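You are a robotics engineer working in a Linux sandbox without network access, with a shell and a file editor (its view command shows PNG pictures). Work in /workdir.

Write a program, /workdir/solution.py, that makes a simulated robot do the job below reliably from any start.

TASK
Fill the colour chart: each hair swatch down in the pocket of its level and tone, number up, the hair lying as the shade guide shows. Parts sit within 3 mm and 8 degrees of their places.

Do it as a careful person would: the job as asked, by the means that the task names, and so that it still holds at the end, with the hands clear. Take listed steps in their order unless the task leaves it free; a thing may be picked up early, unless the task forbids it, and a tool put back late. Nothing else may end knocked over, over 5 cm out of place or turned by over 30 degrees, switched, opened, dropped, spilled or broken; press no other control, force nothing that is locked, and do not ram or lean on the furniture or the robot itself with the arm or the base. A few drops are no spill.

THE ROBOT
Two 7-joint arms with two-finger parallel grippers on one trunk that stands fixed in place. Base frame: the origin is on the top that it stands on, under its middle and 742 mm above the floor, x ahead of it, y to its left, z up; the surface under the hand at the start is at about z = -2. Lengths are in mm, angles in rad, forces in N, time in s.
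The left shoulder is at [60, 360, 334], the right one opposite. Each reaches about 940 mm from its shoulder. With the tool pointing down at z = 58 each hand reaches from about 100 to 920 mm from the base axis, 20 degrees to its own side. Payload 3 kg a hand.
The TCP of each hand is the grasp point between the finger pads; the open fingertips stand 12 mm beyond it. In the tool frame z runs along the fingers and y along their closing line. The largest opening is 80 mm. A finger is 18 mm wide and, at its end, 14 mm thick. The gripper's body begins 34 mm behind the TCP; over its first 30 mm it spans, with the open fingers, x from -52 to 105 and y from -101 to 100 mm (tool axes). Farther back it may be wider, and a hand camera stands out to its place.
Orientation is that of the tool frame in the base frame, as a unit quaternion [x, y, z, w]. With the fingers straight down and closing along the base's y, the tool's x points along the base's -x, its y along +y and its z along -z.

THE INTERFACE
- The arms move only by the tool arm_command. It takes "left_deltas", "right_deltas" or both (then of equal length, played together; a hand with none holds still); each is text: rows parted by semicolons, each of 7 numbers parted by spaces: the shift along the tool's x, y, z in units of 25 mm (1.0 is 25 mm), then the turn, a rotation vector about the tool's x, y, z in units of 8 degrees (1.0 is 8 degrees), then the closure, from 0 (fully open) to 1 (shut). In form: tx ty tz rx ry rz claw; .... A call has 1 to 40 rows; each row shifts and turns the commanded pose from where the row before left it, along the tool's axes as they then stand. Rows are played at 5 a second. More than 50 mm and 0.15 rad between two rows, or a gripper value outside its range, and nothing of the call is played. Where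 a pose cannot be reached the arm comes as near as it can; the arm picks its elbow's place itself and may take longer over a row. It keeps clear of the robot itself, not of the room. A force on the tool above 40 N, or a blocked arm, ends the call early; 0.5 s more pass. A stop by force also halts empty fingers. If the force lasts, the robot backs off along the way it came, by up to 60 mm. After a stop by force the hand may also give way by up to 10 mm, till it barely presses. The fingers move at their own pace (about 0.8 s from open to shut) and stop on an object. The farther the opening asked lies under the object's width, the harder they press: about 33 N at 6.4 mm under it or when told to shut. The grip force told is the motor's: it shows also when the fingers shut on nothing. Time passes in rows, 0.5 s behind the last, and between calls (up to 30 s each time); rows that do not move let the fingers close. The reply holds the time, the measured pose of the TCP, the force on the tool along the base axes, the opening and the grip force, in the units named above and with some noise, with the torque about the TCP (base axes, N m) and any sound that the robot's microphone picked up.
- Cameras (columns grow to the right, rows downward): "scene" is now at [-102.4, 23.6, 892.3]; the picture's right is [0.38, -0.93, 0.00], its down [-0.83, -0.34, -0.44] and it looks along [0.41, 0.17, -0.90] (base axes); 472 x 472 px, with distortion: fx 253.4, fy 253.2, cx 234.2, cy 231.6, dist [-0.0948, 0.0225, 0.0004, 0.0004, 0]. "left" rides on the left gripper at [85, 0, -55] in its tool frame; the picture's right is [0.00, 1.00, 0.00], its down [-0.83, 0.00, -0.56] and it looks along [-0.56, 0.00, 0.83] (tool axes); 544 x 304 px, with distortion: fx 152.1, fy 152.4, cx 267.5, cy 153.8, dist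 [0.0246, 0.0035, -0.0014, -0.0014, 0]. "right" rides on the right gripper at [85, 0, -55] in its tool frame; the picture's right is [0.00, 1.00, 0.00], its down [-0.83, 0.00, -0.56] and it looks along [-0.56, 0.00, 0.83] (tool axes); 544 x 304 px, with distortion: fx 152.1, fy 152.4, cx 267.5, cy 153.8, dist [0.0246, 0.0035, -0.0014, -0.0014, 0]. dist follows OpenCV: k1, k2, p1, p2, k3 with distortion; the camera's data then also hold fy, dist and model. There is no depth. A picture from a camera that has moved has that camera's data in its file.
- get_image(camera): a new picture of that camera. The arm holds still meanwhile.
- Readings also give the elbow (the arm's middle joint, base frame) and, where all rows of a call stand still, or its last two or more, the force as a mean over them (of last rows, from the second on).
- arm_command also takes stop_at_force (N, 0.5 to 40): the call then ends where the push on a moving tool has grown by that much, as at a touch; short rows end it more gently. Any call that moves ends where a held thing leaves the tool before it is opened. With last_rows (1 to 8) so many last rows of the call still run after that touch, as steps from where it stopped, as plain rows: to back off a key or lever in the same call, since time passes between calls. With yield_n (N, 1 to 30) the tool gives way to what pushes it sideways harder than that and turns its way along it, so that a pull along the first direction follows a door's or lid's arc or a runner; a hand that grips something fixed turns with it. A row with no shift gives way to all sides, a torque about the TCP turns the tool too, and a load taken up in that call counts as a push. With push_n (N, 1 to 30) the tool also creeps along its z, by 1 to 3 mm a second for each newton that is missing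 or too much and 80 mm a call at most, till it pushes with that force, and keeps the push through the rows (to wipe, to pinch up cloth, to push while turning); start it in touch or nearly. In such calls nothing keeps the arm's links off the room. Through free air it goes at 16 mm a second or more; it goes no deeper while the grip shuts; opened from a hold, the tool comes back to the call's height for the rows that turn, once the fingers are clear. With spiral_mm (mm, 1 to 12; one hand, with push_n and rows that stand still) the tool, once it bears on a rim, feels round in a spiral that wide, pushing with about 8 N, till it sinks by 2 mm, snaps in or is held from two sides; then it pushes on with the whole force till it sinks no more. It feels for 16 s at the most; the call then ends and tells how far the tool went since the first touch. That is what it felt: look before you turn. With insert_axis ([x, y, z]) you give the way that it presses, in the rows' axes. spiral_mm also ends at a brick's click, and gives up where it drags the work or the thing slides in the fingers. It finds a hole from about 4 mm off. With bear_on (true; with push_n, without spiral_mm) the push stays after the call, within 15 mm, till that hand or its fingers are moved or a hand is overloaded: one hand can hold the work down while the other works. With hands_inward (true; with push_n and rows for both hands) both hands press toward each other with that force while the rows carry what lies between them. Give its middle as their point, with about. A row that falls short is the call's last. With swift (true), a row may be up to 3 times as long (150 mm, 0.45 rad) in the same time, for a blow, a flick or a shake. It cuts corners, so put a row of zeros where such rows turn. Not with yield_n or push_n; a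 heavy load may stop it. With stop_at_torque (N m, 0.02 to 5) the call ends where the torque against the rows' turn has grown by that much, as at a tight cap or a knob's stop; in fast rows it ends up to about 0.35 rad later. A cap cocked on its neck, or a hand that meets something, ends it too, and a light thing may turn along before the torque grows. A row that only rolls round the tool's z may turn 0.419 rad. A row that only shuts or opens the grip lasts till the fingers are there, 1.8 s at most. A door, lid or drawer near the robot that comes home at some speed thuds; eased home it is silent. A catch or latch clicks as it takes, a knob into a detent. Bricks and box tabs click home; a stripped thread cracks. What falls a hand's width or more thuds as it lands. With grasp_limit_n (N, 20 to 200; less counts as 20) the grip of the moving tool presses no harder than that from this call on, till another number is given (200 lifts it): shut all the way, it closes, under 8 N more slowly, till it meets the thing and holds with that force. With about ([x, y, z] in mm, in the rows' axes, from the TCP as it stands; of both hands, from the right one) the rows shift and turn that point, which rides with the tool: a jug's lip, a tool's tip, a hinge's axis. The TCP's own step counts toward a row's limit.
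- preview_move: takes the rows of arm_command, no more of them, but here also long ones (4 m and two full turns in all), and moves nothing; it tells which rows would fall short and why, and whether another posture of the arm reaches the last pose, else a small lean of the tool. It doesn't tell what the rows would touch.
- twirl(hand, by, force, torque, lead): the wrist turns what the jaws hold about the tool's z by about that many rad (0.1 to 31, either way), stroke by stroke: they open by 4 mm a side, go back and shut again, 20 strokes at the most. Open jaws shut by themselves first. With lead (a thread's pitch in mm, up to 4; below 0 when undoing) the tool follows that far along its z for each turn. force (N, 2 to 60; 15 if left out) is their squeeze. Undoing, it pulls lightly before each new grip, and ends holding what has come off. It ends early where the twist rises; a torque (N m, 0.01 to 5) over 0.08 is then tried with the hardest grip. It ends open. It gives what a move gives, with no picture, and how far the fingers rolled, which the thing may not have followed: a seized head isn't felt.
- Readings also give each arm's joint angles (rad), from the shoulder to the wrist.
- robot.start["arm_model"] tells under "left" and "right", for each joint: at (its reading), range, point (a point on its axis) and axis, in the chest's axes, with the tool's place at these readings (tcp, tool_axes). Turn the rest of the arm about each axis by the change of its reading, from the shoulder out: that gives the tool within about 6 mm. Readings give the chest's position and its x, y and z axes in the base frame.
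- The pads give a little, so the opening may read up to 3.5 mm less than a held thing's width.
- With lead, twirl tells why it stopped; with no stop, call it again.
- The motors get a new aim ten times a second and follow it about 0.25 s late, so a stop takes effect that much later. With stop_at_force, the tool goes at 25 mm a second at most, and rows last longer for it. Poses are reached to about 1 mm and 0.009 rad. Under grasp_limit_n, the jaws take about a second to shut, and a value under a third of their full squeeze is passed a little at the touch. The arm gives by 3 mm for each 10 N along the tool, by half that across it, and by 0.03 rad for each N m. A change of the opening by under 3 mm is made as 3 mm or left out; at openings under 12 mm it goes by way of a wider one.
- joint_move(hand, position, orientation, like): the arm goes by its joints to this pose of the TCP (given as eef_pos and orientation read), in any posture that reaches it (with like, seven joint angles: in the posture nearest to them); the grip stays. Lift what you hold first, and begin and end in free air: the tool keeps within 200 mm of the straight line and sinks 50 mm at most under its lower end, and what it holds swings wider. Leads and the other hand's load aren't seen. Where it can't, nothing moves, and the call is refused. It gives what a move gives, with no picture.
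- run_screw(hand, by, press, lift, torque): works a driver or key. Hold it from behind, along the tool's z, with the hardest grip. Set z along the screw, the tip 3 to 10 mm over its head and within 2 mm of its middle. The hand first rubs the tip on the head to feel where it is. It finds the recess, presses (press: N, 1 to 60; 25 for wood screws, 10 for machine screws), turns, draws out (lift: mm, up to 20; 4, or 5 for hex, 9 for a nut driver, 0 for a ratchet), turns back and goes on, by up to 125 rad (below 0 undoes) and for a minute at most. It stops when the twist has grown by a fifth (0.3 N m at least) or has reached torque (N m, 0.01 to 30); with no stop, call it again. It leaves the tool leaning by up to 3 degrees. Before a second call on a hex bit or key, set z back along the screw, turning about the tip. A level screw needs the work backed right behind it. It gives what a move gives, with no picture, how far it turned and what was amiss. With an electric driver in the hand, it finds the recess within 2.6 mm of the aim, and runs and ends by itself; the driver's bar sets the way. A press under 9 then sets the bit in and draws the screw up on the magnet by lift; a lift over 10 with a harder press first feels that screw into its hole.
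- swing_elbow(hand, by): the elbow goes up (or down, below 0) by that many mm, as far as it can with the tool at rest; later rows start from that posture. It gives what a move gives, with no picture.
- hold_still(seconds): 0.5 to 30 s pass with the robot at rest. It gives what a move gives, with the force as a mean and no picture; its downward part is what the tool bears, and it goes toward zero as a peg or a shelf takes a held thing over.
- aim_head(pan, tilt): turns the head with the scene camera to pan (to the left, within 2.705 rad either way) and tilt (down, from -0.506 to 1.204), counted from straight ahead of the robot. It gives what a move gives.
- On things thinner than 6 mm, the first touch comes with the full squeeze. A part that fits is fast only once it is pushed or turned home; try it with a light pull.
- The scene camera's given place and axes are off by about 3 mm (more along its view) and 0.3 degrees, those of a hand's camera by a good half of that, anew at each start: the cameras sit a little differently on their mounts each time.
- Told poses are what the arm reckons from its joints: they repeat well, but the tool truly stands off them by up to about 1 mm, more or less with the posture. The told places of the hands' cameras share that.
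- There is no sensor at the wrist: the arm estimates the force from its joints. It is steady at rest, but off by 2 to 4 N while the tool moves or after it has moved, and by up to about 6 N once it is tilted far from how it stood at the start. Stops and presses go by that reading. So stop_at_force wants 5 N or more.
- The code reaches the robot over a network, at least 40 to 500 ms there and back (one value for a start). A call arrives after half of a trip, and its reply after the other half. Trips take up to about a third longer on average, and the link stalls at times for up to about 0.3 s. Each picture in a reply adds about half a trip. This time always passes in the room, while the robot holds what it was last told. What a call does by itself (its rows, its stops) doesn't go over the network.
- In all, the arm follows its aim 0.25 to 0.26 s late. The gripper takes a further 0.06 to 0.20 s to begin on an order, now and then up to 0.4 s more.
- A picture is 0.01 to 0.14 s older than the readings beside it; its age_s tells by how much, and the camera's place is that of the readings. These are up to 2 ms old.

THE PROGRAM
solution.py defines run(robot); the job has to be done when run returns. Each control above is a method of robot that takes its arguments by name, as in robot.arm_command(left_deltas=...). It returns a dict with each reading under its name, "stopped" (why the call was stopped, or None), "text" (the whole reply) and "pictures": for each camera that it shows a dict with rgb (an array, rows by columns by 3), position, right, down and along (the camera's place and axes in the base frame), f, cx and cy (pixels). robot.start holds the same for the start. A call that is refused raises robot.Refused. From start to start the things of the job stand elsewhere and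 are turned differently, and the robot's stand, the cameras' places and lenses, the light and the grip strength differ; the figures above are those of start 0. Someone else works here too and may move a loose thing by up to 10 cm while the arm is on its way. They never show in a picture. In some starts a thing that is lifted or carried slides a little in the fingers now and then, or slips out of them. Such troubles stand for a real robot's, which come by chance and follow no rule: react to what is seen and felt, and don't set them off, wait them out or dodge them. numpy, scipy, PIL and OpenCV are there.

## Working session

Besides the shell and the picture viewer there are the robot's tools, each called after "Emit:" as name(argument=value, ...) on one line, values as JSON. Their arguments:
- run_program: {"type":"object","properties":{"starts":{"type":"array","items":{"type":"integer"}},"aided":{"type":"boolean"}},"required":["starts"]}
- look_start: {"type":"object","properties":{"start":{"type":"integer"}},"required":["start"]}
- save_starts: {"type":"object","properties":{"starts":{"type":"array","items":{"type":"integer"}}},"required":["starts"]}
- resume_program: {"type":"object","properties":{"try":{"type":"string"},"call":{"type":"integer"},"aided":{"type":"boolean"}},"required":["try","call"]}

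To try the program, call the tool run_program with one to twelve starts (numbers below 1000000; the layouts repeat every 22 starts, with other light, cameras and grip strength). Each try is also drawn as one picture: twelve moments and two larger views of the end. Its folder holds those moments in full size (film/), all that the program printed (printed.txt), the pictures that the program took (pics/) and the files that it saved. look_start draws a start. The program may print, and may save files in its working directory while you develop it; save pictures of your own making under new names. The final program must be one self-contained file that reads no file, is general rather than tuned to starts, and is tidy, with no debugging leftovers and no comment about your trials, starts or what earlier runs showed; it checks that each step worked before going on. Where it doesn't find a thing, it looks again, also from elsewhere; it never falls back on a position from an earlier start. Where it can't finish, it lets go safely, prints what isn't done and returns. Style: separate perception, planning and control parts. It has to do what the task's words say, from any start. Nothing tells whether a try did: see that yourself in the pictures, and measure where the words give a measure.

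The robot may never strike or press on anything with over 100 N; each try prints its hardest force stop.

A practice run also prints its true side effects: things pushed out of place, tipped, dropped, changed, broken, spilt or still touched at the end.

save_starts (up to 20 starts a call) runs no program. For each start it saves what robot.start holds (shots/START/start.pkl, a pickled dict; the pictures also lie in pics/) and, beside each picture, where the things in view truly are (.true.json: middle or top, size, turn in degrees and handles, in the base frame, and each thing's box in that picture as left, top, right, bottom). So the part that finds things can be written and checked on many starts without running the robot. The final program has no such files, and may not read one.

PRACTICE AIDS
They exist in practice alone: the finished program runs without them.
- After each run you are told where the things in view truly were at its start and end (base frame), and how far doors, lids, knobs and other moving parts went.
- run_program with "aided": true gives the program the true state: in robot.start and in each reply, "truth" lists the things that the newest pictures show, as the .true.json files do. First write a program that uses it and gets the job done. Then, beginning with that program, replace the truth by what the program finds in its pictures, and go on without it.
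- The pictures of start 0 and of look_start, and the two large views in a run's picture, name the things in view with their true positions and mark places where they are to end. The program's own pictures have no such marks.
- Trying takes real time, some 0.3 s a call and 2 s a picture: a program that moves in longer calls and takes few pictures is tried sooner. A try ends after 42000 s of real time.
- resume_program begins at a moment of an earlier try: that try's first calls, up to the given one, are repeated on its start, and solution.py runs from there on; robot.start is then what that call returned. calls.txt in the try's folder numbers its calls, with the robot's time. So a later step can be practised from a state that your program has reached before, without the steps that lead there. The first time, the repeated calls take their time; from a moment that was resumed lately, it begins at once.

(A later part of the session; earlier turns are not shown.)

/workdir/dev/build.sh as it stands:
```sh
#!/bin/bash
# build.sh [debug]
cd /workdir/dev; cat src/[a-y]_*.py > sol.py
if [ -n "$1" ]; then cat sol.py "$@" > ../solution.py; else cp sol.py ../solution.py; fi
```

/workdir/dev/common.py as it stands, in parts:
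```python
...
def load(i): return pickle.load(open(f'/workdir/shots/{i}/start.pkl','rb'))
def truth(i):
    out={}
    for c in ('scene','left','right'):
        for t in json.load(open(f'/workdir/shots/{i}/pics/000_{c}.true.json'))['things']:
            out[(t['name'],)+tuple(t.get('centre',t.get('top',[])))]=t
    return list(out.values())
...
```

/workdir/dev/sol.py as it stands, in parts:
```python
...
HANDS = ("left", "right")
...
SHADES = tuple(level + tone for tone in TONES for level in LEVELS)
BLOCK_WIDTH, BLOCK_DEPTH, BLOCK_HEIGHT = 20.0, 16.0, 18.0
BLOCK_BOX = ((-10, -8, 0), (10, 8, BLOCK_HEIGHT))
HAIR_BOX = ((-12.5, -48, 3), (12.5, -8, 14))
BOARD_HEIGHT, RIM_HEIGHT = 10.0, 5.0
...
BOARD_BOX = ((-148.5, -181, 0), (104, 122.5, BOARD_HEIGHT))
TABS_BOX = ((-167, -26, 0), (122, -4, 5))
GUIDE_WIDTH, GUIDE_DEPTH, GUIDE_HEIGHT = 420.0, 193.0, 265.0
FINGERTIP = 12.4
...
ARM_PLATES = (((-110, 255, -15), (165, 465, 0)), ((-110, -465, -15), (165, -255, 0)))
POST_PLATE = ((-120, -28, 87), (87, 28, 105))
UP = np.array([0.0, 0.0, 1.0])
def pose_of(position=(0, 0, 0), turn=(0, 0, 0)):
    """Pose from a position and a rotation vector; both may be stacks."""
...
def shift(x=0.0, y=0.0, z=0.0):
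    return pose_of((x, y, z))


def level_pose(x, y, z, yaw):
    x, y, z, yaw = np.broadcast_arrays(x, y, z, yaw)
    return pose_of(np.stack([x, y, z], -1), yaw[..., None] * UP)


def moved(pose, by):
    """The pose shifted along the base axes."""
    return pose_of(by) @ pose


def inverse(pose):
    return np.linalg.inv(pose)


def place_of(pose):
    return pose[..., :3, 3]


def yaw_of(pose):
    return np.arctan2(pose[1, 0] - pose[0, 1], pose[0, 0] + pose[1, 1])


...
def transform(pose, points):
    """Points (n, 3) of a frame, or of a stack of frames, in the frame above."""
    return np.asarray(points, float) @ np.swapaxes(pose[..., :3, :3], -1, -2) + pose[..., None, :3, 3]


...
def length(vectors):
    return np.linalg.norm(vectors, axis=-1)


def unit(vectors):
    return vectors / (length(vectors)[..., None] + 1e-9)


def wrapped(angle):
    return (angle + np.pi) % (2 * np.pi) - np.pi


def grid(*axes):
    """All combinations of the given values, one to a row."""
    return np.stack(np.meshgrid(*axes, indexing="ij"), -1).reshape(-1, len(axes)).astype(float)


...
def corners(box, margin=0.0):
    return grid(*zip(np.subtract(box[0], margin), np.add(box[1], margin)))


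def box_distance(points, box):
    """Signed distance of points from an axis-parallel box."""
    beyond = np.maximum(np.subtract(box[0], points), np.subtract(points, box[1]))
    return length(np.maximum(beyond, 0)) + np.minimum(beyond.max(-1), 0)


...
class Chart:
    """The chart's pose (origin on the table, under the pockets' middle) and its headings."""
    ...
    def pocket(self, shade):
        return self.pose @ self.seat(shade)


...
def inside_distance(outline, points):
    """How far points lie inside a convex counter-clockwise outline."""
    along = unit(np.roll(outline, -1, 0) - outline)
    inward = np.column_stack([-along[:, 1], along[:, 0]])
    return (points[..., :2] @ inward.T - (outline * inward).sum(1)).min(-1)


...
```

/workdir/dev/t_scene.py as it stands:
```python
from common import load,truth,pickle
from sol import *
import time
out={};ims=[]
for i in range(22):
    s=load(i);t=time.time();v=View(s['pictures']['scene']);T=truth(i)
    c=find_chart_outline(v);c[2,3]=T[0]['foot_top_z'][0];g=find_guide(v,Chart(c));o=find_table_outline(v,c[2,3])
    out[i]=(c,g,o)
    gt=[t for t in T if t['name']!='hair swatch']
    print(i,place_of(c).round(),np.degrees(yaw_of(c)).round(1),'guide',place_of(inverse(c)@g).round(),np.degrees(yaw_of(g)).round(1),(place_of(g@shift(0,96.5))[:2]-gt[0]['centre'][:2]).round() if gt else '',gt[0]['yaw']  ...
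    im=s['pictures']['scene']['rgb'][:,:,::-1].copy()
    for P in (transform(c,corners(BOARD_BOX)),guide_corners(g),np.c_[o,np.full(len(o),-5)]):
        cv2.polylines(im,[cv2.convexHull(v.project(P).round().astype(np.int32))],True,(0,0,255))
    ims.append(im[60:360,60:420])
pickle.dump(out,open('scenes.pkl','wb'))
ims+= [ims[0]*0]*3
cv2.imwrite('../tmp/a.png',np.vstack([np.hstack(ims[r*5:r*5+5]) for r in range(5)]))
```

```bash
cd /workdir
cd dev/src; cat > c_planning.py <<'E'
# ----------------------------------------------------------------------------
# Planning
# ----------------------------------------------------------------------------

LIFT = 42.0
JOINT_MARGIN = 0.06
ROBOT_MARGIN = 16.0
GUIDE_MARGIN = 9.0
BODY_MARGIN = 4.0
FINGER_MARGIN = 1.0
HAND_BOXES = (
    ((-22, -102, -115), (22, 102, -33)),
    ((77, -16, -78), (107, 16, -46)),
    ((20, -6, -97), (80, 6, -62)),
    ((-55, -17, -79), (-22, 17, -41)),
)


def pointing_down(heading, lean=(0, 0, 0)):
    """Tool orientation with the camera side toward a heading, then leaned about the base axes."""
    return pose_of(turn=lean) @ level_pose(0, 0, 0, heading) @ pose_of(turn=(np.pi, 0, 0))


def heading_and_lean(tools):
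    axis = np.cross(-UP, tools[..., :3, 2])
    lean = unit(axis) * np.arctan2(length(axis), -tools[..., 2, 2])[..., None]
    upright = pose_of(turn=-lean) @ tools
    return np.arctan2(upright[..., 1, 0], upright[..., 0, 0]), lean


def finger_boxes(opening):
    boxes = []
    for side in (-1, 1):
        for half, near, far, z0, z1 in ((9, 0, 14, -6, FINGERTIP), (10, 4, 21, -18, -6), (11, 10, 27, -34, -18)):
            y0, y1 = sorted((side * (opening / 2 + near), side * (opening / 2 + far)))
            boxes.append(((-half, y0, z0), (half, y1, z1)))
    return boxes


class Arm:
    """Kinematics of one arm, and balls that cover its links."""

    def __init__(self, model, chest):
        self.zero = np.array(model["at"])
        self.low, self.high = np.array(model["range"]).T + np.array([[JOINT_MARGIN], [-JOINT_MARGIN]])
        self.points = transform(chest, model["point"])
        self.axes = unit(np.array(model["axis"]) @ chest[:3, :3].T)
        turn = Rotation.from_matrix(np.array(model["tool_axes"]).T).as_rotvec()
        self.tool_at_zero = chest @ pose_of(model["tcp"], turn)
        self.shoulder = self.points[0]
        self.sense = np.sign(self.axes[0, 2])
        self.twists = np.zeros((7, 4, 4))
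        self.twists[:, :3, :3] = np.cross(np.eye(3), self.axes[:, None])
        self.twists[:, :3, 3] = np.cross(self.points, self.axes)
        self.links, self.centres, self.radii = (np.array(column) for column in zip(*self.link_balls()))
        foot = [(0, 0, z, 62) for z in range(30, 300, 30)] + [(-85, 0, 20, 75), (-45, -25, 5, 70), (-45, 25, 5, 70)]
        self.foot = np.array(foot) + (*self.shoulder[:2], 0, 0)

    def link_balls(self):
        _, shoulder, upper, elbow, wrist, _, flange = self.points
        forearm = self.sense * self.axes[4]
        aside = self.sense * self.axes[5]
        back = -self.tool_at_zero[:3, 2]
        balls = [(1, shoulder + d * self.axes[1], 60) for d in (-70, 0, 70)]
        balls += [(1, shoulder + share * (upper - shoulder), 60) for share in (0.3, 0.55, 0.8)]
        balls += [(3, elbow + d * self.axes[3], 60) for d in (-55, 55)]
        balls += [(4, wrist - d * forearm, 58) for d in (330, 270, 210)]
        balls += [(4, wrist - d * forearm + 75 * aside, 40) for d in (140, 70)]
        balls += [(4, wrist + d * aside, 55) for d in (0, 75)]
        balls += [(5, flange + d * back, 48) for d in (40, 70, 105, 145)]
        return balls

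    def motions(self, joints):
        """How each link has moved from the model's posture, for a stack of postures."""
        angles = (joints - self.zero)[..., None, None]
        steps = np.eye(4) + np.sin(angles) * self.twists + (1 - np.cos(angles)) * (self.twists @ self.twists)
        return np.stack(list(itertools.accumulate(np.moveaxis(steps, -3, 0), np.matmul)), -3)

    def tool(self, joints):
        return self.motions(joints)[..., -1, :, :] @ self.tool_at_zero

    def balls(self, joints):
        return transform(self.motions(joints)[..., self.links, :, :], self.centres[:, None])[..., 0, :]

    def bearing(self, tools):
        reach = place_of(tools) - self.shoulder
        return np.arctan2(reach[..., 1], reach[..., 0])

    def wound_heading(self, tool, joints):
        """The tool's heading, counted on through the turns that the last joint has made."""
        expected = self.bearing(tool) + np.pi - self.sense * joints[6]
        return expected + wrapped(heading_and_lean(tool)[0] - expected)

    def solve(self, tools, headings=None):
        """Postures with the elbow up for a stack of tool poses, and which of them reach."""
        bearing = self.bearing(tools)
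        joints = np.tile([0, 0.3, 0, 2.2, 0, np.pi - 2.5, 0], (len(tools), 1))
        joints[:, 0] = self.sense * bearing
        if headings is None:
            middle = (self.low[6] + self.high[6]) / 2
            joints[:, 6] = middle + wrapped(self.sense * (bearing + np.pi - heading_and_lean(tools)[0]) - middle)
        else:
            joints[:, 6] = self.sense * (bearing + np.pi - headings)
        scale = 300.0
        for pull in [0.4] * 16 + [0.0] * 8:
            motions = self.motions(joints)
            now = motions[:, -1] @ self.tool_at_zero
            turn = Rotation.from_matrix(tools[:, :3, :3] @ now[:, :3, :3].transpose(0, 2, 1)).as_rotvec()
            error = np.hstack([(place_of(tools) - place_of(now)) / scale, turn])
            axes = (motions[..., :3, :3] @ self.axes[..., None])[..., 0]
            levers = place_of(now)[:, None] - transform(motions, self.points[:, None])[:, :, 0]
            columns = np.concatenate([np.cross(axes, levers) / scale, axes], -1)
            jacobian = columns.transpose(0, 2, 1)
            wish = -pull * joints * (0, 0, 1, 0, 0.5, 0, 0)
            wish += 2 * pull * (np.clip(joints, self.low + 0.15, self.high - 0.15) - joints)
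            missing = error[..., None] - jacobian @ wish[..., None]
            step = wish + (columns @ np.linalg.solve(jacobian @ columns + 1e-3 * np.eye(6), missing))[..., 0]
            joints = np.clip(joints + step / np.maximum(1, length(step) / 0.6)[:, None], self.low, self.high)
        return joints, length(error) < 0.004

    def strain(self, joints):
        """How awkward postures are: 0 for an easy one."""
        near_limit = np.maximum(0, 0.25 - np.minimum(joints - self.low, self.high - joints)).sum(-1)
        stretched = np.maximum(0, 1.0 - joints[..., 3])
        return 4 * near_limit + 2 * stretched + 0.7 * abs(joints[..., 2]) + 0.4 * abs(joints[..., 4])

    def rest_pose(self):
        """High over the arm's own side, out of the other arm's way and of the scene camera's view."""
        return moved(pointing_down(np.pi), self.shoulder + (310, -30 * self.sense, 160))


def swatch_points():
    block = grid((-10, 0, 10), (-8, 0, 8), (0, BLOCK_HEIGHT))
    hair = [(side * half, y, z) for side in (-1, 0, 1) for half, y, z in ((8.5, -18, 13), (10.5, -28, 12), (12, -38, 10), (12.5, -48, 6))]
    return np.vstack([block, hair])


SWATCH_POINTS = swatch_points()
RIM_POINTS = grid((-14, 0, 14), (-12, 0, 12), [RIM_HEIGHT - FINGER_MARGIN])
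POST_BALLS = np.array([(20 - 0.2 * max(z, 100), 0, z, 25) for z in range(60, 900, 20)])
POST_FOOT = np.array([(48 * np.cos(a), 48 * np.sin(a), z, 15) for a in np.arange(-2, 2.1, 0.25) for z in (10, 40)])


def with_radius(points, radius):
    return np.column_stack([points, np.broadcast_to(radius, len(points))])


class Room:
    """What one arm has to keep clear of."""

    def __init__(self, arm, other_arm, other_joints, chart, guide, outline, swatches):
        self.arm, self.chart, self.guide, self.outline = arm, chart, guide, outline
        other = with_radius(other_arm.balls(other_joints), other_arm.radii)
        self.robot = np.vstack([POST_BALLS, other_arm.foot, other]) + (0, 0, 0, ROBOT_MARGIN)
        self.own_foot = arm.foot + (0, 0, 0, ROBOT_MARGIN)
        slope = np.linspace(0, 1, 24)[:, None] * (0, GUIDE_DEPTH, GUIDE_HEIGHT)
        half = np.array([GUIDE_WIDTH / 2, 0, 0])
        edges = np.vstack([slope - half, slope + half, slope[-1] + np.linspace(-1, 1, 30)[:, None] * half])
        low = [transform(pose, SWATCH_POINTS) for pose in swatches]
        low += [transform(chart.pocket(shade), RIM_POINTS) for shade in SHADES]
        self.things = np.vstack([with_radius(transform(guide, edges), GUIDE_MARGIN), with_radius(np.vstack(low), 0), POST_FOOT])

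    def guide_distance(self, points):
        x, y, z = np.moveaxis(transform(inverse(self.guide), points), -1, 0)
        face = (z * GUIDE_DEPTH - y * GUIDE_HEIGHT) / np.hypot(GUIDE_DEPTH, GUIDE_HEIGHT)
        return np.maximum.reduce([face, abs(x) - GUIDE_WIDTH / 2, z - GUIDE_HEIGHT]) - GUIDE_MARGIN

    def surface_distance(self, points):
        on_chart = transform(inverse(self.chart.pose), points)
        gaps = [on_chart[..., 2] + FINGER_MARGIN, box_distance(on_chart, BOARD_BOX), box_distance(on_chart, TABS_BOX)]
        gaps += [box_distance(points, plate) for plate in ARM_PLATES]
        return np.minimum.reduce(gaps + [self.guide_distance(points)])

    def box_slack(self, frames, boxes, balls, reach):
        """Least gap between boxes that ride on the frames and the room."""
        places = place_of(frames)
        balls = balls[box_distance(balls[:, :3], (places.min(0), places.max(0))) < reach + balls[:, 3]]
        local = transform(inverse(frames), balls[:, :3])
        gaps = [(box_distance(local, box) - balls[:, 3]).min(-1, initial=99) for box in boxes]
        outer = np.vstack([corners(box) for box in boxes])
        return np.minimum.reduce(gaps + [self.surface_distance(transform(frames, outer)).min(-1)])

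    def finger_slack(self, tools, opening):
        return self.box_slack(tools, finger_boxes(opening), self.things, 100) - FINGER_MARGIN

    def load_slack(self, swatches):
        return self.box_slack(swatches, (BLOCK_BOX, HAIR_BOX), self.things, 70) - BODY_MARGIN

    def body_slack(self, tools, joints):
        """Room to spare for the gripper's body and the arm's links."""
        arm = self.arm
        hand = self.box_slack(tools, HAND_BOXES, np.vstack([self.things, self.robot, self.own_foot]), 190) - BODY_MARGIN
        balls = arm.balls(joints)
        upper, wrist, moving = arm.links <= 1, arm.links >= 4, slice(3, None)
        local = transform(inverse(tools), balls[:, upper])
        gaps = [box_distance(local, box) - arm.radii[upper] - ROBOT_MARGIN for box in HAND_BOXES]
        gaps += [self.guide_distance(balls) - arm.radii - 15]
        gaps += [(length(balls[:, moving, None] - self.robot[:, :3]) - self.robot[:, 3]).min(-1) - arm.radii[moving]]
        gaps += [(length(balls[:, wrist, None] - self.own_foot[:, :3]) - self.own_foot[:, 3]).min(-1) - arm.radii[wrist]]
        return np.minimum(hand, np.hstack(gaps).min(-1))

    def intrusion(self, tools):
        """How far the gripper comes into the space of the post's plate or out over the table's far edges."""
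        plate = grid(np.linspace(20, POST_PLATE[1][0], 5), np.linspace(POST_PLATE[0][1], POST_PLATE[1][1], 5), (87, 105))
        local = transform(inverse(tools), plate)
        inside = np.minimum.reduce([box_distance(local, box) for box in HAND_BOXES]) < BODY_MARGIN
        depth = (inside * (POST_PLATE[1][0] + 10 - plate[:, 0])).max(-1)
        wrist = transform(tools, [(0, 0, -250)])[:, 0]
        return depth + np.maximum(0, 70 - inside_distance(self.outline, wrist)) * (wrist[:, 0] > 250)

    def judge(self, tools, opening):
        """Cost of standing at each tool pose: infinite where the arm can't."""
        costs = np.full(len(tools), np.inf)
        fingers = self.finger_slack(tools, opening)
        able = np.flatnonzero(fingers > 0)
        if len(able):
            joints, reached = self.arm.solve(tools[able])
            body = self.body_slack(tools[able], joints)
            cost = self.arm.strain(joints) + np.maximum(0, 15 - body) / 8 + self.intrusion(tools[able]) / 2
            costs[able] = np.where(reached & (body > 0), cost, np.inf)
        return costs


@dataclass(eq=False)
class Grasp:
    """The tool's pose in a swatch's frame, the width it meets there and the opening to come with."""

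    tool: np.ndarray
    width: float
    opening: float
    cost: float
    fits_pocket: bool


def make_grasps():
    """Across the block, which also goes into a pocket, or end to end where there is no room for that."""
    grasps = []
    for quarter, pitch, roll in itertools.product(range(4), np.radians((0, -12, 12, -24, 20, -33)), np.radians((0, -12, 12))):
        across = quarter % 2 == 1
        width, opening, middle, floor = (BLOCK_WIDTH, 32, 0, 6.5) if across else (56, 66, -20, 1.2)
        height = floor + (FINGERTIP - 3) * np.cos(pitch) + 9 * abs(np.sin(pitch))
        if roll and not across:
            continue
        tool = shift(0, middle, height) @ pointing_down(quarter * np.pi / 2) @ pose_of(turn=(roll, pitch, 0)) @ shift(z=-3)
        cost = 3 * abs(pitch) + 12 * abs(roll) + (0, 0.5, 3)[(3, 1, quarter).index(quarter)]
        grasps.append(Grasp(tool, width, opening, cost, across and not roll))
    return grasps


GRASPS = make_grasps()


def visit_costs(room, tools, opening):
    """Cost of coming down to each tool pose and going up from it again."""
    costs = room.judge(np.vstack([tools, moved(tools, LIFT * UP)]), opening)
    return costs.reshape(2, -1).max(0)


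def grasp_costs(room, swatch, grasps):
    costs = np.empty(len(grasps))
    for opening in {grasp.opening for grasp in grasps}:
        chosen = [i for i, grasp in enumerate(grasps) if grasp.opening == opening]
        costs[chosen] = visit_costs(room, np.array([swatch @ grasps[i].tool for i in chosen]), opening)
    return costs


E
cd ..; cat src/[a-y]_*.py > sol.py; python3 t_scene.py >/dev/null; cat > t_plan.py <<'E'
from common import load,truth,pickle
from sol import *
import time
np.set_printoptions(suppress=True,precision=2,linewidth=200)
S=pickle.load(open('scenes.pkl','rb'));n=[0,0,0]
def desc(g): 
    h,l=heading_and_lean(g.tool);return 'h%d lean%s'%(round(np.degrees(h)),np.degrees(l[:2]).round())
for i in range(22):
    s=load(i);c,g,o=S[i];ch=Chart(c);g=g@shift(0,-7);chest=pose_of(s['chest position'])
    arms={h:Arm(s['arm_model'][h],chest) for h in HANDS};rest={h:arms[h].solve(arms[h].rest_pose()[None])[0][0] for h in HANDS}
    if i==0:print(rest)
    P=[level_pose(*t['centre'][:2],c[2,3],np.radians(t['yaw']))@shift(0,20) for t in truth(i) if t['name']=='hair swatch']
    G=[x for x in GRASPS if x.fits_pocket];pc={};t=time.time()
    for h,k in zip(HANDS,HANDS[::-1]):
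        pc[h]=np.array([visit_costs(Room(arms[h],arms[k],rest[k],ch,g,o,[ch.pocket(z) for z in SHADES if z!=sh]),np.array([ch.pocket(sh)@x.tool for x in G]),28) for sh in SHADES])
    print('L',i,'pockets worst',{h:(pc[h]+[x.cost for x in G]).min(1).max().round(1) for h in HANDS})
    for j,p in enumerate(P):
        cs={h:grasp_costs(Room(arms[h],arms[k],rest[k],ch,g,o,P[:j]+P[j+1:]),p,GRASPS)+[x.cost for x in GRASPS] for h,k in zip(HANDS,HANDS[::-1])}
        d=np.min([(cs[h][[x.fits_pocket for x in GRASPS]]+pc[h]).min(1) for h in HANDS],0)
        h=min(cs,key=lambda h:cs[h].min());n[0 if d.max()<5 else 1 if cs[h].min()<99 else 2]+=1
        if d.max()>5: print('    ',place_of(p).round(),np.degrees(yaw_of(p)).round(),'guide',place_of(inverse(g)@p)[:2].round(),'direct %.1f..%.1f'%(d.min(),d.max()),'best',h,cs[h].min().round(1),desc(GRASPS[cs[h].argmin()]))
print(n,time.time()-t)
E
python3 t_plan.py | sed 's/np.float64//g'
```

```text
{'left': array([-0.1 , -0.77,  0.  ,  2.34, -0.  ,  1.57, -0.1 ]), 'right': array([-0.1 , -0.77, -0.  ,  2.34,  0.  ,  1.57, -0.1 ])}
L 0 pockets worst {'left': (1.6), 'right': (0.5)}
     [117. -80.  -2.] 20.0 guide [ 303. -235.] direct 2.7..6.9 best left 1.3 h-90 lean[24.  0.]
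     [ 76. -15.  -2.] 123.0 guide [ 285. -310.] direct inf..inf best left inf h0 lean[-0. -0.]
     [ 55. 216.  -2.] -127.0 guide [ 134. -486.] direct inf..inf best left inf h0 lean[-0. -0.]
L 1 pockets worst {'left': (0.4), 'right': (0.0)}
     [  89. -180.    0.] -20.0 guide [ 278. -472.] direct inf..inf best left 4.0 h90 lean[-12.  12.]
     [658. 286.   0.] 103.0 guide [-281.    5.] direct inf..inf best left 3.8 h0 lean[-0. 12.]
     [214. 424.   0.] 177.0 guide [-339. -456.] direct inf..inf best left inf h0 lean[-0. -0.]
     [559. 182.   0.] 169.0 guide [-162.  -74.] direct inf..inf best left 2.7 h-90 lean[ 0. 12.]
     [153. 214.   0.] -147.0 guide [-122. -479.] direct 1.5..inf best right 1.3 h90 lean[-12.  -0.]
L 2 pockets worst {'left': (0.2), 'right': (0.0)}
     [ 116. -191.   -5.] -12.0 guide [ 295. -445.] direct inf..inf best left 3.3 h90 lean[ 0. 12.]
     [591. 179.  -5.] -171.0 guide [-153.  -42.] direct inf..inf best left 3.6 h0 lean[-0. -0.]
L 3 pockets worst {'left': (0.0), 'right': (0.7)}
     [119. 204.  -5.] -172.0 guide [-248. -432.] direct 2.1..inf best right 2.0 h90 lean[-12.  -0.]
     [266. 391.  -5.] -23.0 guide [-418. -265.] direct 3.7..5.3 best right 2.7 h-90 lean[24.  0.]
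L 4 pockets worst {'left': (0.1), 'right': (0.5)}
     [127.  -5.  -5.] 63.0 guide [  12. -462.] direct 3.9..6.8 best left 2.7 h-90 lean[24.  0.]
L 5 pockets worst {'left': (0.3), 'right': (0.2)}
     [ 510. -168.   -4.] 179.0 guide [ 51. -47.] direct inf..inf best left inf h0 lean[-0. -0.]
     [ 498. -253.   -4.] -144.0 guide [136. -54.] direct inf..inf best left 3.6 h-90 lean[12. 12.]
L 6 pockets worst {'left': (0.0), 'right': (1.0)}
     [165. 252.  -4.] 134.0 guide [-314. -358.] direct inf..inf best right 5.4 h180 lean[  0. -12.]
     [116. -45.  -4.] -166.0 guide [ -30. -460.] direct 3.5..inf best left 3.3 h90 lean[-24.  -0.]
     [527.  15.  -4.] -152.0 guide [-15. -44.] direct inf..inf best left 3.2 h0 lean[-0. -0.]
     [ 198. -321.   -4.] 65.0 guide [ 256. -429.] direct inf..inf best left 5.5 h-90 lean[24. 12.]
     [235. 329.  -4.] -153.0 guide [-377. -275.] direct 3.2..inf best right 3.2 h90 lean[-24.  -0.]
L 7 pockets worst {'left': (0.9), 'right': (0.0)}
     [140. 244.  -4.] 68.0 guide [ -31. -496.] direct inf..inf best right 4.2 h-90 lean[ 12. -12.]
     [ 162. -225.   -4.] -137.0 guide [ 427. -390.] direct inf..inf best left 3.9 h180 lean[  0. -12.]
     [77. 79. -4.] -76.0 guide [ 144. -528.] direct 7.3..inf best right 4.8 h90 lean[-24. -12.]
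L 8 pockets worst {'left': (0.0), 'right': (0.7)}
     [ 537. -101.   -2.] -3.0 guide [ 85. -42.] direct inf..inf best right 3.8 h180 lean[ 0. -0.]
     [ 98. 202.  -2.] -42.0 guide [-203. -491.] direct inf..inf best right 4.6 h0 lean[-0. 12.]
     [128.  43.  -2.] -30.0 guide [ -45. -456.] direct 3.2..5.6 best right 3.0 h90 lean[-24.  -0.]
L 9 pockets worst {'left': (0.4), 'right': (1.6)}
     [ 290. -399.   -1.] -96.0 guide [ 447. -247.] direct 2.9..inf best right 2.6 h90 lean[-24.  -0.]
     [475. -56.  -1.] -8.0 guide [104. -62.] direct inf..inf best left 3.0 h180 lean[ 0. -0.]
     [ 59. -64.  -1.] -7.0 guide [ 111. -477.] direct inf..inf best left inf h0 lean[-0. -0.]
     [195. 320.  -1.] 172.0 guide [-273. -341.] direct inf..inf best left inf h0 lean[-0. -0.]
     [ 82. 191.  -1.] 173.0 guide [-144. -455.] direct inf..inf best right 4.5 h90 lean[ -0. -12.]
L 10 pockets worst {'left': (0.4), 'right': (0.5)}
     [513. -82.  -8.] -9.0 guide [ 61. -39.] direct inf..inf best left 3.8 h180 lean[  0. -12.]
     [136.  17.  -8.] 15.0 guide [   4. -425.] direct inf..inf best left 5.1 h0 lean[-0. 12.]
L 11 pockets worst {'left': (0.0), 'right': (1.8)}
     [142. 202.  -9.] 113.0 guide [-149. -443.] direct inf..inf best right 3.8 h180 lean[  0. -12.]
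     [530. 139.  -9.] -35.0 guide [-194.  -52.] direct inf..inf best left 3.0 h180 lean[ 0. -0.]
     [  64. -121.   -9.] 131.0 guide [ 183. -430.] direct inf..inf best left 4.8 h180 lean[  0. -24.]
L 12 pockets worst {'left': (4.3), 'right': (0.0)}
     [391. 503.  -1.] 160.0 guide [-288. -166.] direct 0.4..inf best left 0.4 h-90 lean[0. 0.]
     [502. 488.  -1.] -157.0 guide [-262.  -58.] direct 0.0..inf best left 0.0 h-90 lean[0. 0.]
     [448. 432.  -1.] -166.0 guide [-211. -117.] direct 0.0..inf best left 0.0 h-90 lean[0. 0.]
     [269. 436.  -1.] -176.0 guide [-233. -294.] direct inf..inf best left 5.6 h180 lean[  0. -24.]
L 13 pockets worst {'left': (0.0), 'right': (1.3)}
     [ 217. -326.   -7.] -119.0 guide [ 199. -361.] direct 5.0..inf best left 3.3 h90 lean[-24.  -0.]
     [ 628. -335.   -7.] -122.0 guide [283.  41.] direct inf..inf best right 5.3 h0 lean[-0. 24.]
     [ 69. 215.  -7.] -73.0 guide [-360. -408.] direct inf..inf best left inf h0 lean[-0. -0.]
     [168. 224.  -7.] 90.0 guide [-351. -310.] direct 2.5..inf best right 2.4 h-90 lean[12.  0.]
L 14 pockets worst {'left': (1.7), 'right': (0.2)}
     [451.  26.  -9.] -8.0 guide [124. -45.] direct inf..inf best left inf h0 lean[-0. -0.]
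     [108. 100.  -9.] -126.0 guide [ 250. -372.] direct inf..inf best right 4.2 h0 lean[ -0. -20.]
     [592. 287.  -9.] -173.0 guide [-172.  -71.] direct 1.8..inf best left 1.8 h-90 lean[12.  0.]
     [137. -79.  -9.] 58.0 guide [ 384. -250.] direct 0.8..7.1 best left 0.8 h-90 lean[12.  0.]
     [ 17. -98.  -9.] 114.0 guide [ 466. -340.] direct inf..inf best left inf h0 lean[-0. -0.]
     [485.  69.  -9.] 127.0 guide [ 69. -41.] direct inf..inf best right 5.9 h180 lean[ 0. 20.]
     [288. 374.  -9.] 121.0 guide [ -77. -373.] direct 3.9..inf best left 2.4 h-90 lean[24.  0.]
     [324. 513.  -9.] 78.0 guide [-214. -419.] direct 1.9..inf best left 1.8 h-90 lean[24.  0.]
L 15 pockets worst {'left': (0.0), 'right': (0.8)}
     [ 527. -266.  -10.] -18.0 guide [159. -52.] direct inf..inf best right 3.0 h180 lean[ 0. -0.]
     [  38. -171.  -10.] 124.0 guide [  56. -539.] direct inf..inf best left 4.8 h90 lean[ 20. -12.]
     [ 252. -368.  -10.] 20.0 guide [ 257. -329.] direct inf..inf best left 4.1 h-90 lean[12. 12.]
     [527.  73. -10.] 20.0 guide [-179.  -46.] direct inf..inf best right 4.1 h180 lean[  0. -12.]
     [170. 358. -10.] 112.0 guide [-471. -397.] direct inf..inf best left inf h0 lean[-0. -0.]
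     [110.  85. -10.] -172.0 guide [-199. -463.] direct inf..inf best right 4.0 h90 lean[ 12. -12.]
     [542. -34. -10.] -2.0 guide [-72. -33.] direct inf..inf best left 3.8 h180 lean[  0. -12.]
     [ 118. -106.  -10.] 153.0 guide [  -8. -458.] direct inf..inf best left 3.5 h-90 lean[-12. -12.]
L 16 pockets worst {'left': (0.9), 'right': (0.0)}
     [ 209. -285.   -4.] -96.0 guide [ 391. -369.] direct inf..inf best left 3.5 h-90 lean[ -0. -12.]
L 17 pockets worst {'left': (0.1), 'right': (1.7)}
     [496. -25.  -6.] -167.0 guide [-24. -32.] direct inf..inf best right 3.8 h0 lean[-0. 12.]
     [ 207. -331.   -6.] 116.0 guide [ 266. -336.] direct inf..inf best left 4.3 h-90 lean[ 24. -12.]
     [145. 232.  -6.] -61.0 guide [-299. -369.] direct inf..inf best right 5.0 h0 lean[-0. 24.]
L 18 pockets worst {'left': (1.5), 'right': (0.0)}
     [155. -32.  -5.] -12.0 guide [ 179. -448.] direct inf..inf best right 3.8 h0 lean[-0. -0.]
     [519. 305.  -5.] -169.0 guide [-156.  -81.] direct 2.7..inf best left 2.5 h-90 lean[12.  0.]
     [212. 397.  -5.] 102.0 guide [-250. -387.] direct inf..inf best right 4.4 h-90 lean[ 24. -12.]
L 19 pockets worst {'left': (0.7), 'right': (0.0)}
     [212. 290. -10.] -42.0 guide [-269. -419.] direct inf..inf best right 5.5 h0 lean[-0. 12.]
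     [ 464. -167.  -10.] 177.0 guide [121. -73.] direct inf..inf best left 3.0 h0 lean[-0. -0.]
     [114.  55. -10.] 163.0 guide [ -18. -463.] direct 3.4..inf best right 2.2 h-90 lean[24.  0.]
     [ 166. -275.  -10.] 52.0 guide [ 292. -339.] direct inf..inf best left inf h0 lean[-0. -0.]
     [566. 149. -10.] -172.0 guide [-210.  -43.] direct inf..inf best right 3.7 h180 lean[ 0. -0.]
L 20 pockets worst {'left': (0.0), 'right': (1.6)}
     [497. -31.  -3.] -143.0 guide [ 20. -34.] direct inf..inf best left inf h0 lean[-0. -0.]
     [ 81. 254.  -3.] -71.0 guide [-333. -395.] direct inf..inf best left inf h0 lean[-0. -0.]
     [189. 323.  -3.] 78.0 guide [-382. -276.] direct inf..inf best left inf h0 lean[-0. -0.]
     [127. 234.  -3.] 127.0 guide [-305. -353.] direct inf..inf best right 3.9 h180 lean[  0. -12.]
L 21 pockets worst {'left': (0.0), 'right': (0.6)}
     [147. 263.  -7.] -69.0 guide [-345. -396.] direct inf..inf best left inf h0 lean[-0. -0.]
[267, 62, 15] 1.3165650367736816
```

```bash
cd /workdir && ls dev dev/src runs && cat dev/build.sh && cat dev/src/a_geometry.py
```

```text
dev:
ba.py
build.sh
common.py
ex1.py
ex2.py
ex3.py
ex4.py
exlib.py
meas.py
mont.py
padfit.py
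scenes.pkl
sol.py
src
t_hand.py
t_plan.py
t_scene.py
tmp1.py

dev/src:
a_geometry.py
b_perception.py
c_planning.py

runs:
002_start0
004_start4
005_start4
006_start4
007_start4
#!/bin/bash
# build.sh [debug]
cd /workdir/dev; cat src/[a-y]_*.py > sol.py
if [ -n "$1" ]; then cat sol.py "$@" > ../solution.py; else cp sol.py ../solution.py; fi
"""Fill the colour chart: every hair swatch into the pocket of its level and tone.

Parts of this file: geometry, perception, planning, control and the job itself.
Poses are 4 x 4 matrices in the base frame; lengths are in mm and angles in rad.
Chart, guide and swatch frames have x to the right of their print, y away from
the reader and z up. A swatch's origin is under the middle of its block, and its
hair points along -y.
"""
import functools
import itertools
from dataclasses import dataclass, field

import cv2
import numpy as np
from scipy import ndimage
from scipy.optimize import least_squares, linear_sum_assignment
from scipy.spatial.transform import Rotation

# ----------------------------------------------------------------------------
# Geometry
# ----------------------------------------------------------------------------

HANDS = ("left", "right")
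LEVELS = ("4", "6", "8", "10")
TONES = (".1", ".3", ".4", ".6")
SHADES = tuple(level + tone for tone in TONES for level in LEVELS)

BLOCK_WIDTH, BLOCK_DEPTH, BLOCK_HEIGHT = 20.0, 16.0, 18.0
BLOCK_BOX = ((-10, -8, 0), (10, 8, BLOCK_HEIGHT))
HAIR_BOX = ((-12.5, -48, 3), (12.5, -8, 14))

BOARD_HEIGHT, RIM_HEIGHT = 10.0, 5.0
COLUMN_X = 46.0 * np.array([-1.5, -0.5, 0.5, 1.5])
ROW_Y = 69.0 * np.array([1.5, 0.5, -0.5, -1.5])
BOARD_BOX = ((-148.5, -181, 0), (104, 122.5, BOARD_HEIGHT))
TABS_BOX = ((-167, -26, 0), (122, -4, 5))

GUIDE_WIDTH, GUIDE_DEPTH, GUIDE_HEIGHT = 420.0, 193.0, 265.0

FINGERTIP = 12.4
FULL_OPENING = 80.0
ARM_PLATES = (((-110, 255, -15), (165, 465, 0)), ((-110, -465, -15), (165, -255, 0)))
POST_PLATE = ((-120, -28, 87), (87, 28, 105))

UP = np.array([0.0, 0.0, 1.0])


def pose_of(position=(0, 0, 0), turn=(0, 0, 0)):
    """Pose from a position and a rotation vector; both may be stacks."""
    position, turn = np.broadcast_arrays(np.asarray(position, float), np.asarray(turn, float))
    stack = position.shape[:-1]
    pose = np.zeros(stack + (4, 4))
    pose[..., :3, :3] = Rotation.from_rotvec(turn.reshape(-1, 3).copy()).as_matrix().reshape(stack + (3, 3))
    pose[..., :3, 3] = position
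    pose[..., 3, 3] = 1
    return pose


def shift(x=0.0, y=0.0, z=0.0):
    return pose_of((x, y, z))


def level_pose(x, y, z, yaw):
    x, y, z, yaw = np.broadcast_arrays(x, y, z, yaw)
    return pose_of(np.stack([x, y, z], -1), yaw[..., None] * UP)


def moved(pose, by):
    """The pose shifted along the base axes."""
    return pose_of(by) @ pose


def inverse(pose):
    return np.linalg.inv(pose)


def place_of(pose):
    return pose[..., :3, 3]


def yaw_of(pose):
    return np.arctan2(pose[1, 0] - pose[0, 1], pose[0, 0] + pose[1, 1])


def tilt_of(pose):
    return np.arccos(np.clip(pose[..., 2, 2], -1, 1))


def transform(pose, points):
    """Points (n, 3) of a frame, or of a stack of frames, in the frame above."""
    return np.asarray(points, float) @ np.swapaxes(pose[..., :3, :3], -1, -2) + pose[..., None, :3, 3]


def turn_between(a, b):
    """Rotation vector, in a's axes, that turns pose a into pose b."""
    return Rotation.from_matrix(a[:3, :3].T @ b[:3, :3]).as_rotvec()


def length(vectors):
    return np.linalg.norm(vectors, axis=-1)


def unit(vectors):
    return vectors / (length(vectors)[..., None] + 1e-9)


def wrapped(angle):
    return (angle + np.pi) % (2 * np.pi) - np.pi


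def grid(*axes):
    """All combinations of the given values, one to a row."""
    return np.stack(np.meshgrid(*axes, indexing="ij"), -1).reshape(-1, len(axes)).astype(float)


def span(reach, step):
    """Values from -reach to reach that include zero."""
    return step * np.arange(-int(reach / step + 1e-6), int(reach / step + 1e-6) + 1)


def corners(box, margin=0.0):
    return grid(*zip(np.subtract(box[0], margin), np.add(box[1], margin)))


def box_distance(points, box):
    """Signed distance of points from an axis-parallel box."""
    beyond = np.maximum(np.subtract(box[0], points), np.subtract(points, box[1]))
    return length(np.maximum(beyond, 0)) + np.minimum(beyond.max(-1), 0)


@dataclass
class Chart:
    """The chart's pose (origin on the table, under the pockets' middle) and its headings."""

    pose: np.ndarray
    levels: tuple = LEVELS
    tones: tuple = TONES

    @property
    def table(self):
        return self.pose[2, 3]

    def seat(self, shade):
        """Where a swatch belongs, in the chart's frame."""
        level, tone = shade[:-2], shade[-2:]
        return shift(COLUMN_X[self.levels.index(level)], ROW_Y[self.tones.index(tone)], BOARD_HEIGHT)

    def pocket(self, shade):
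        return self.pose @ self.seat(shade)
```

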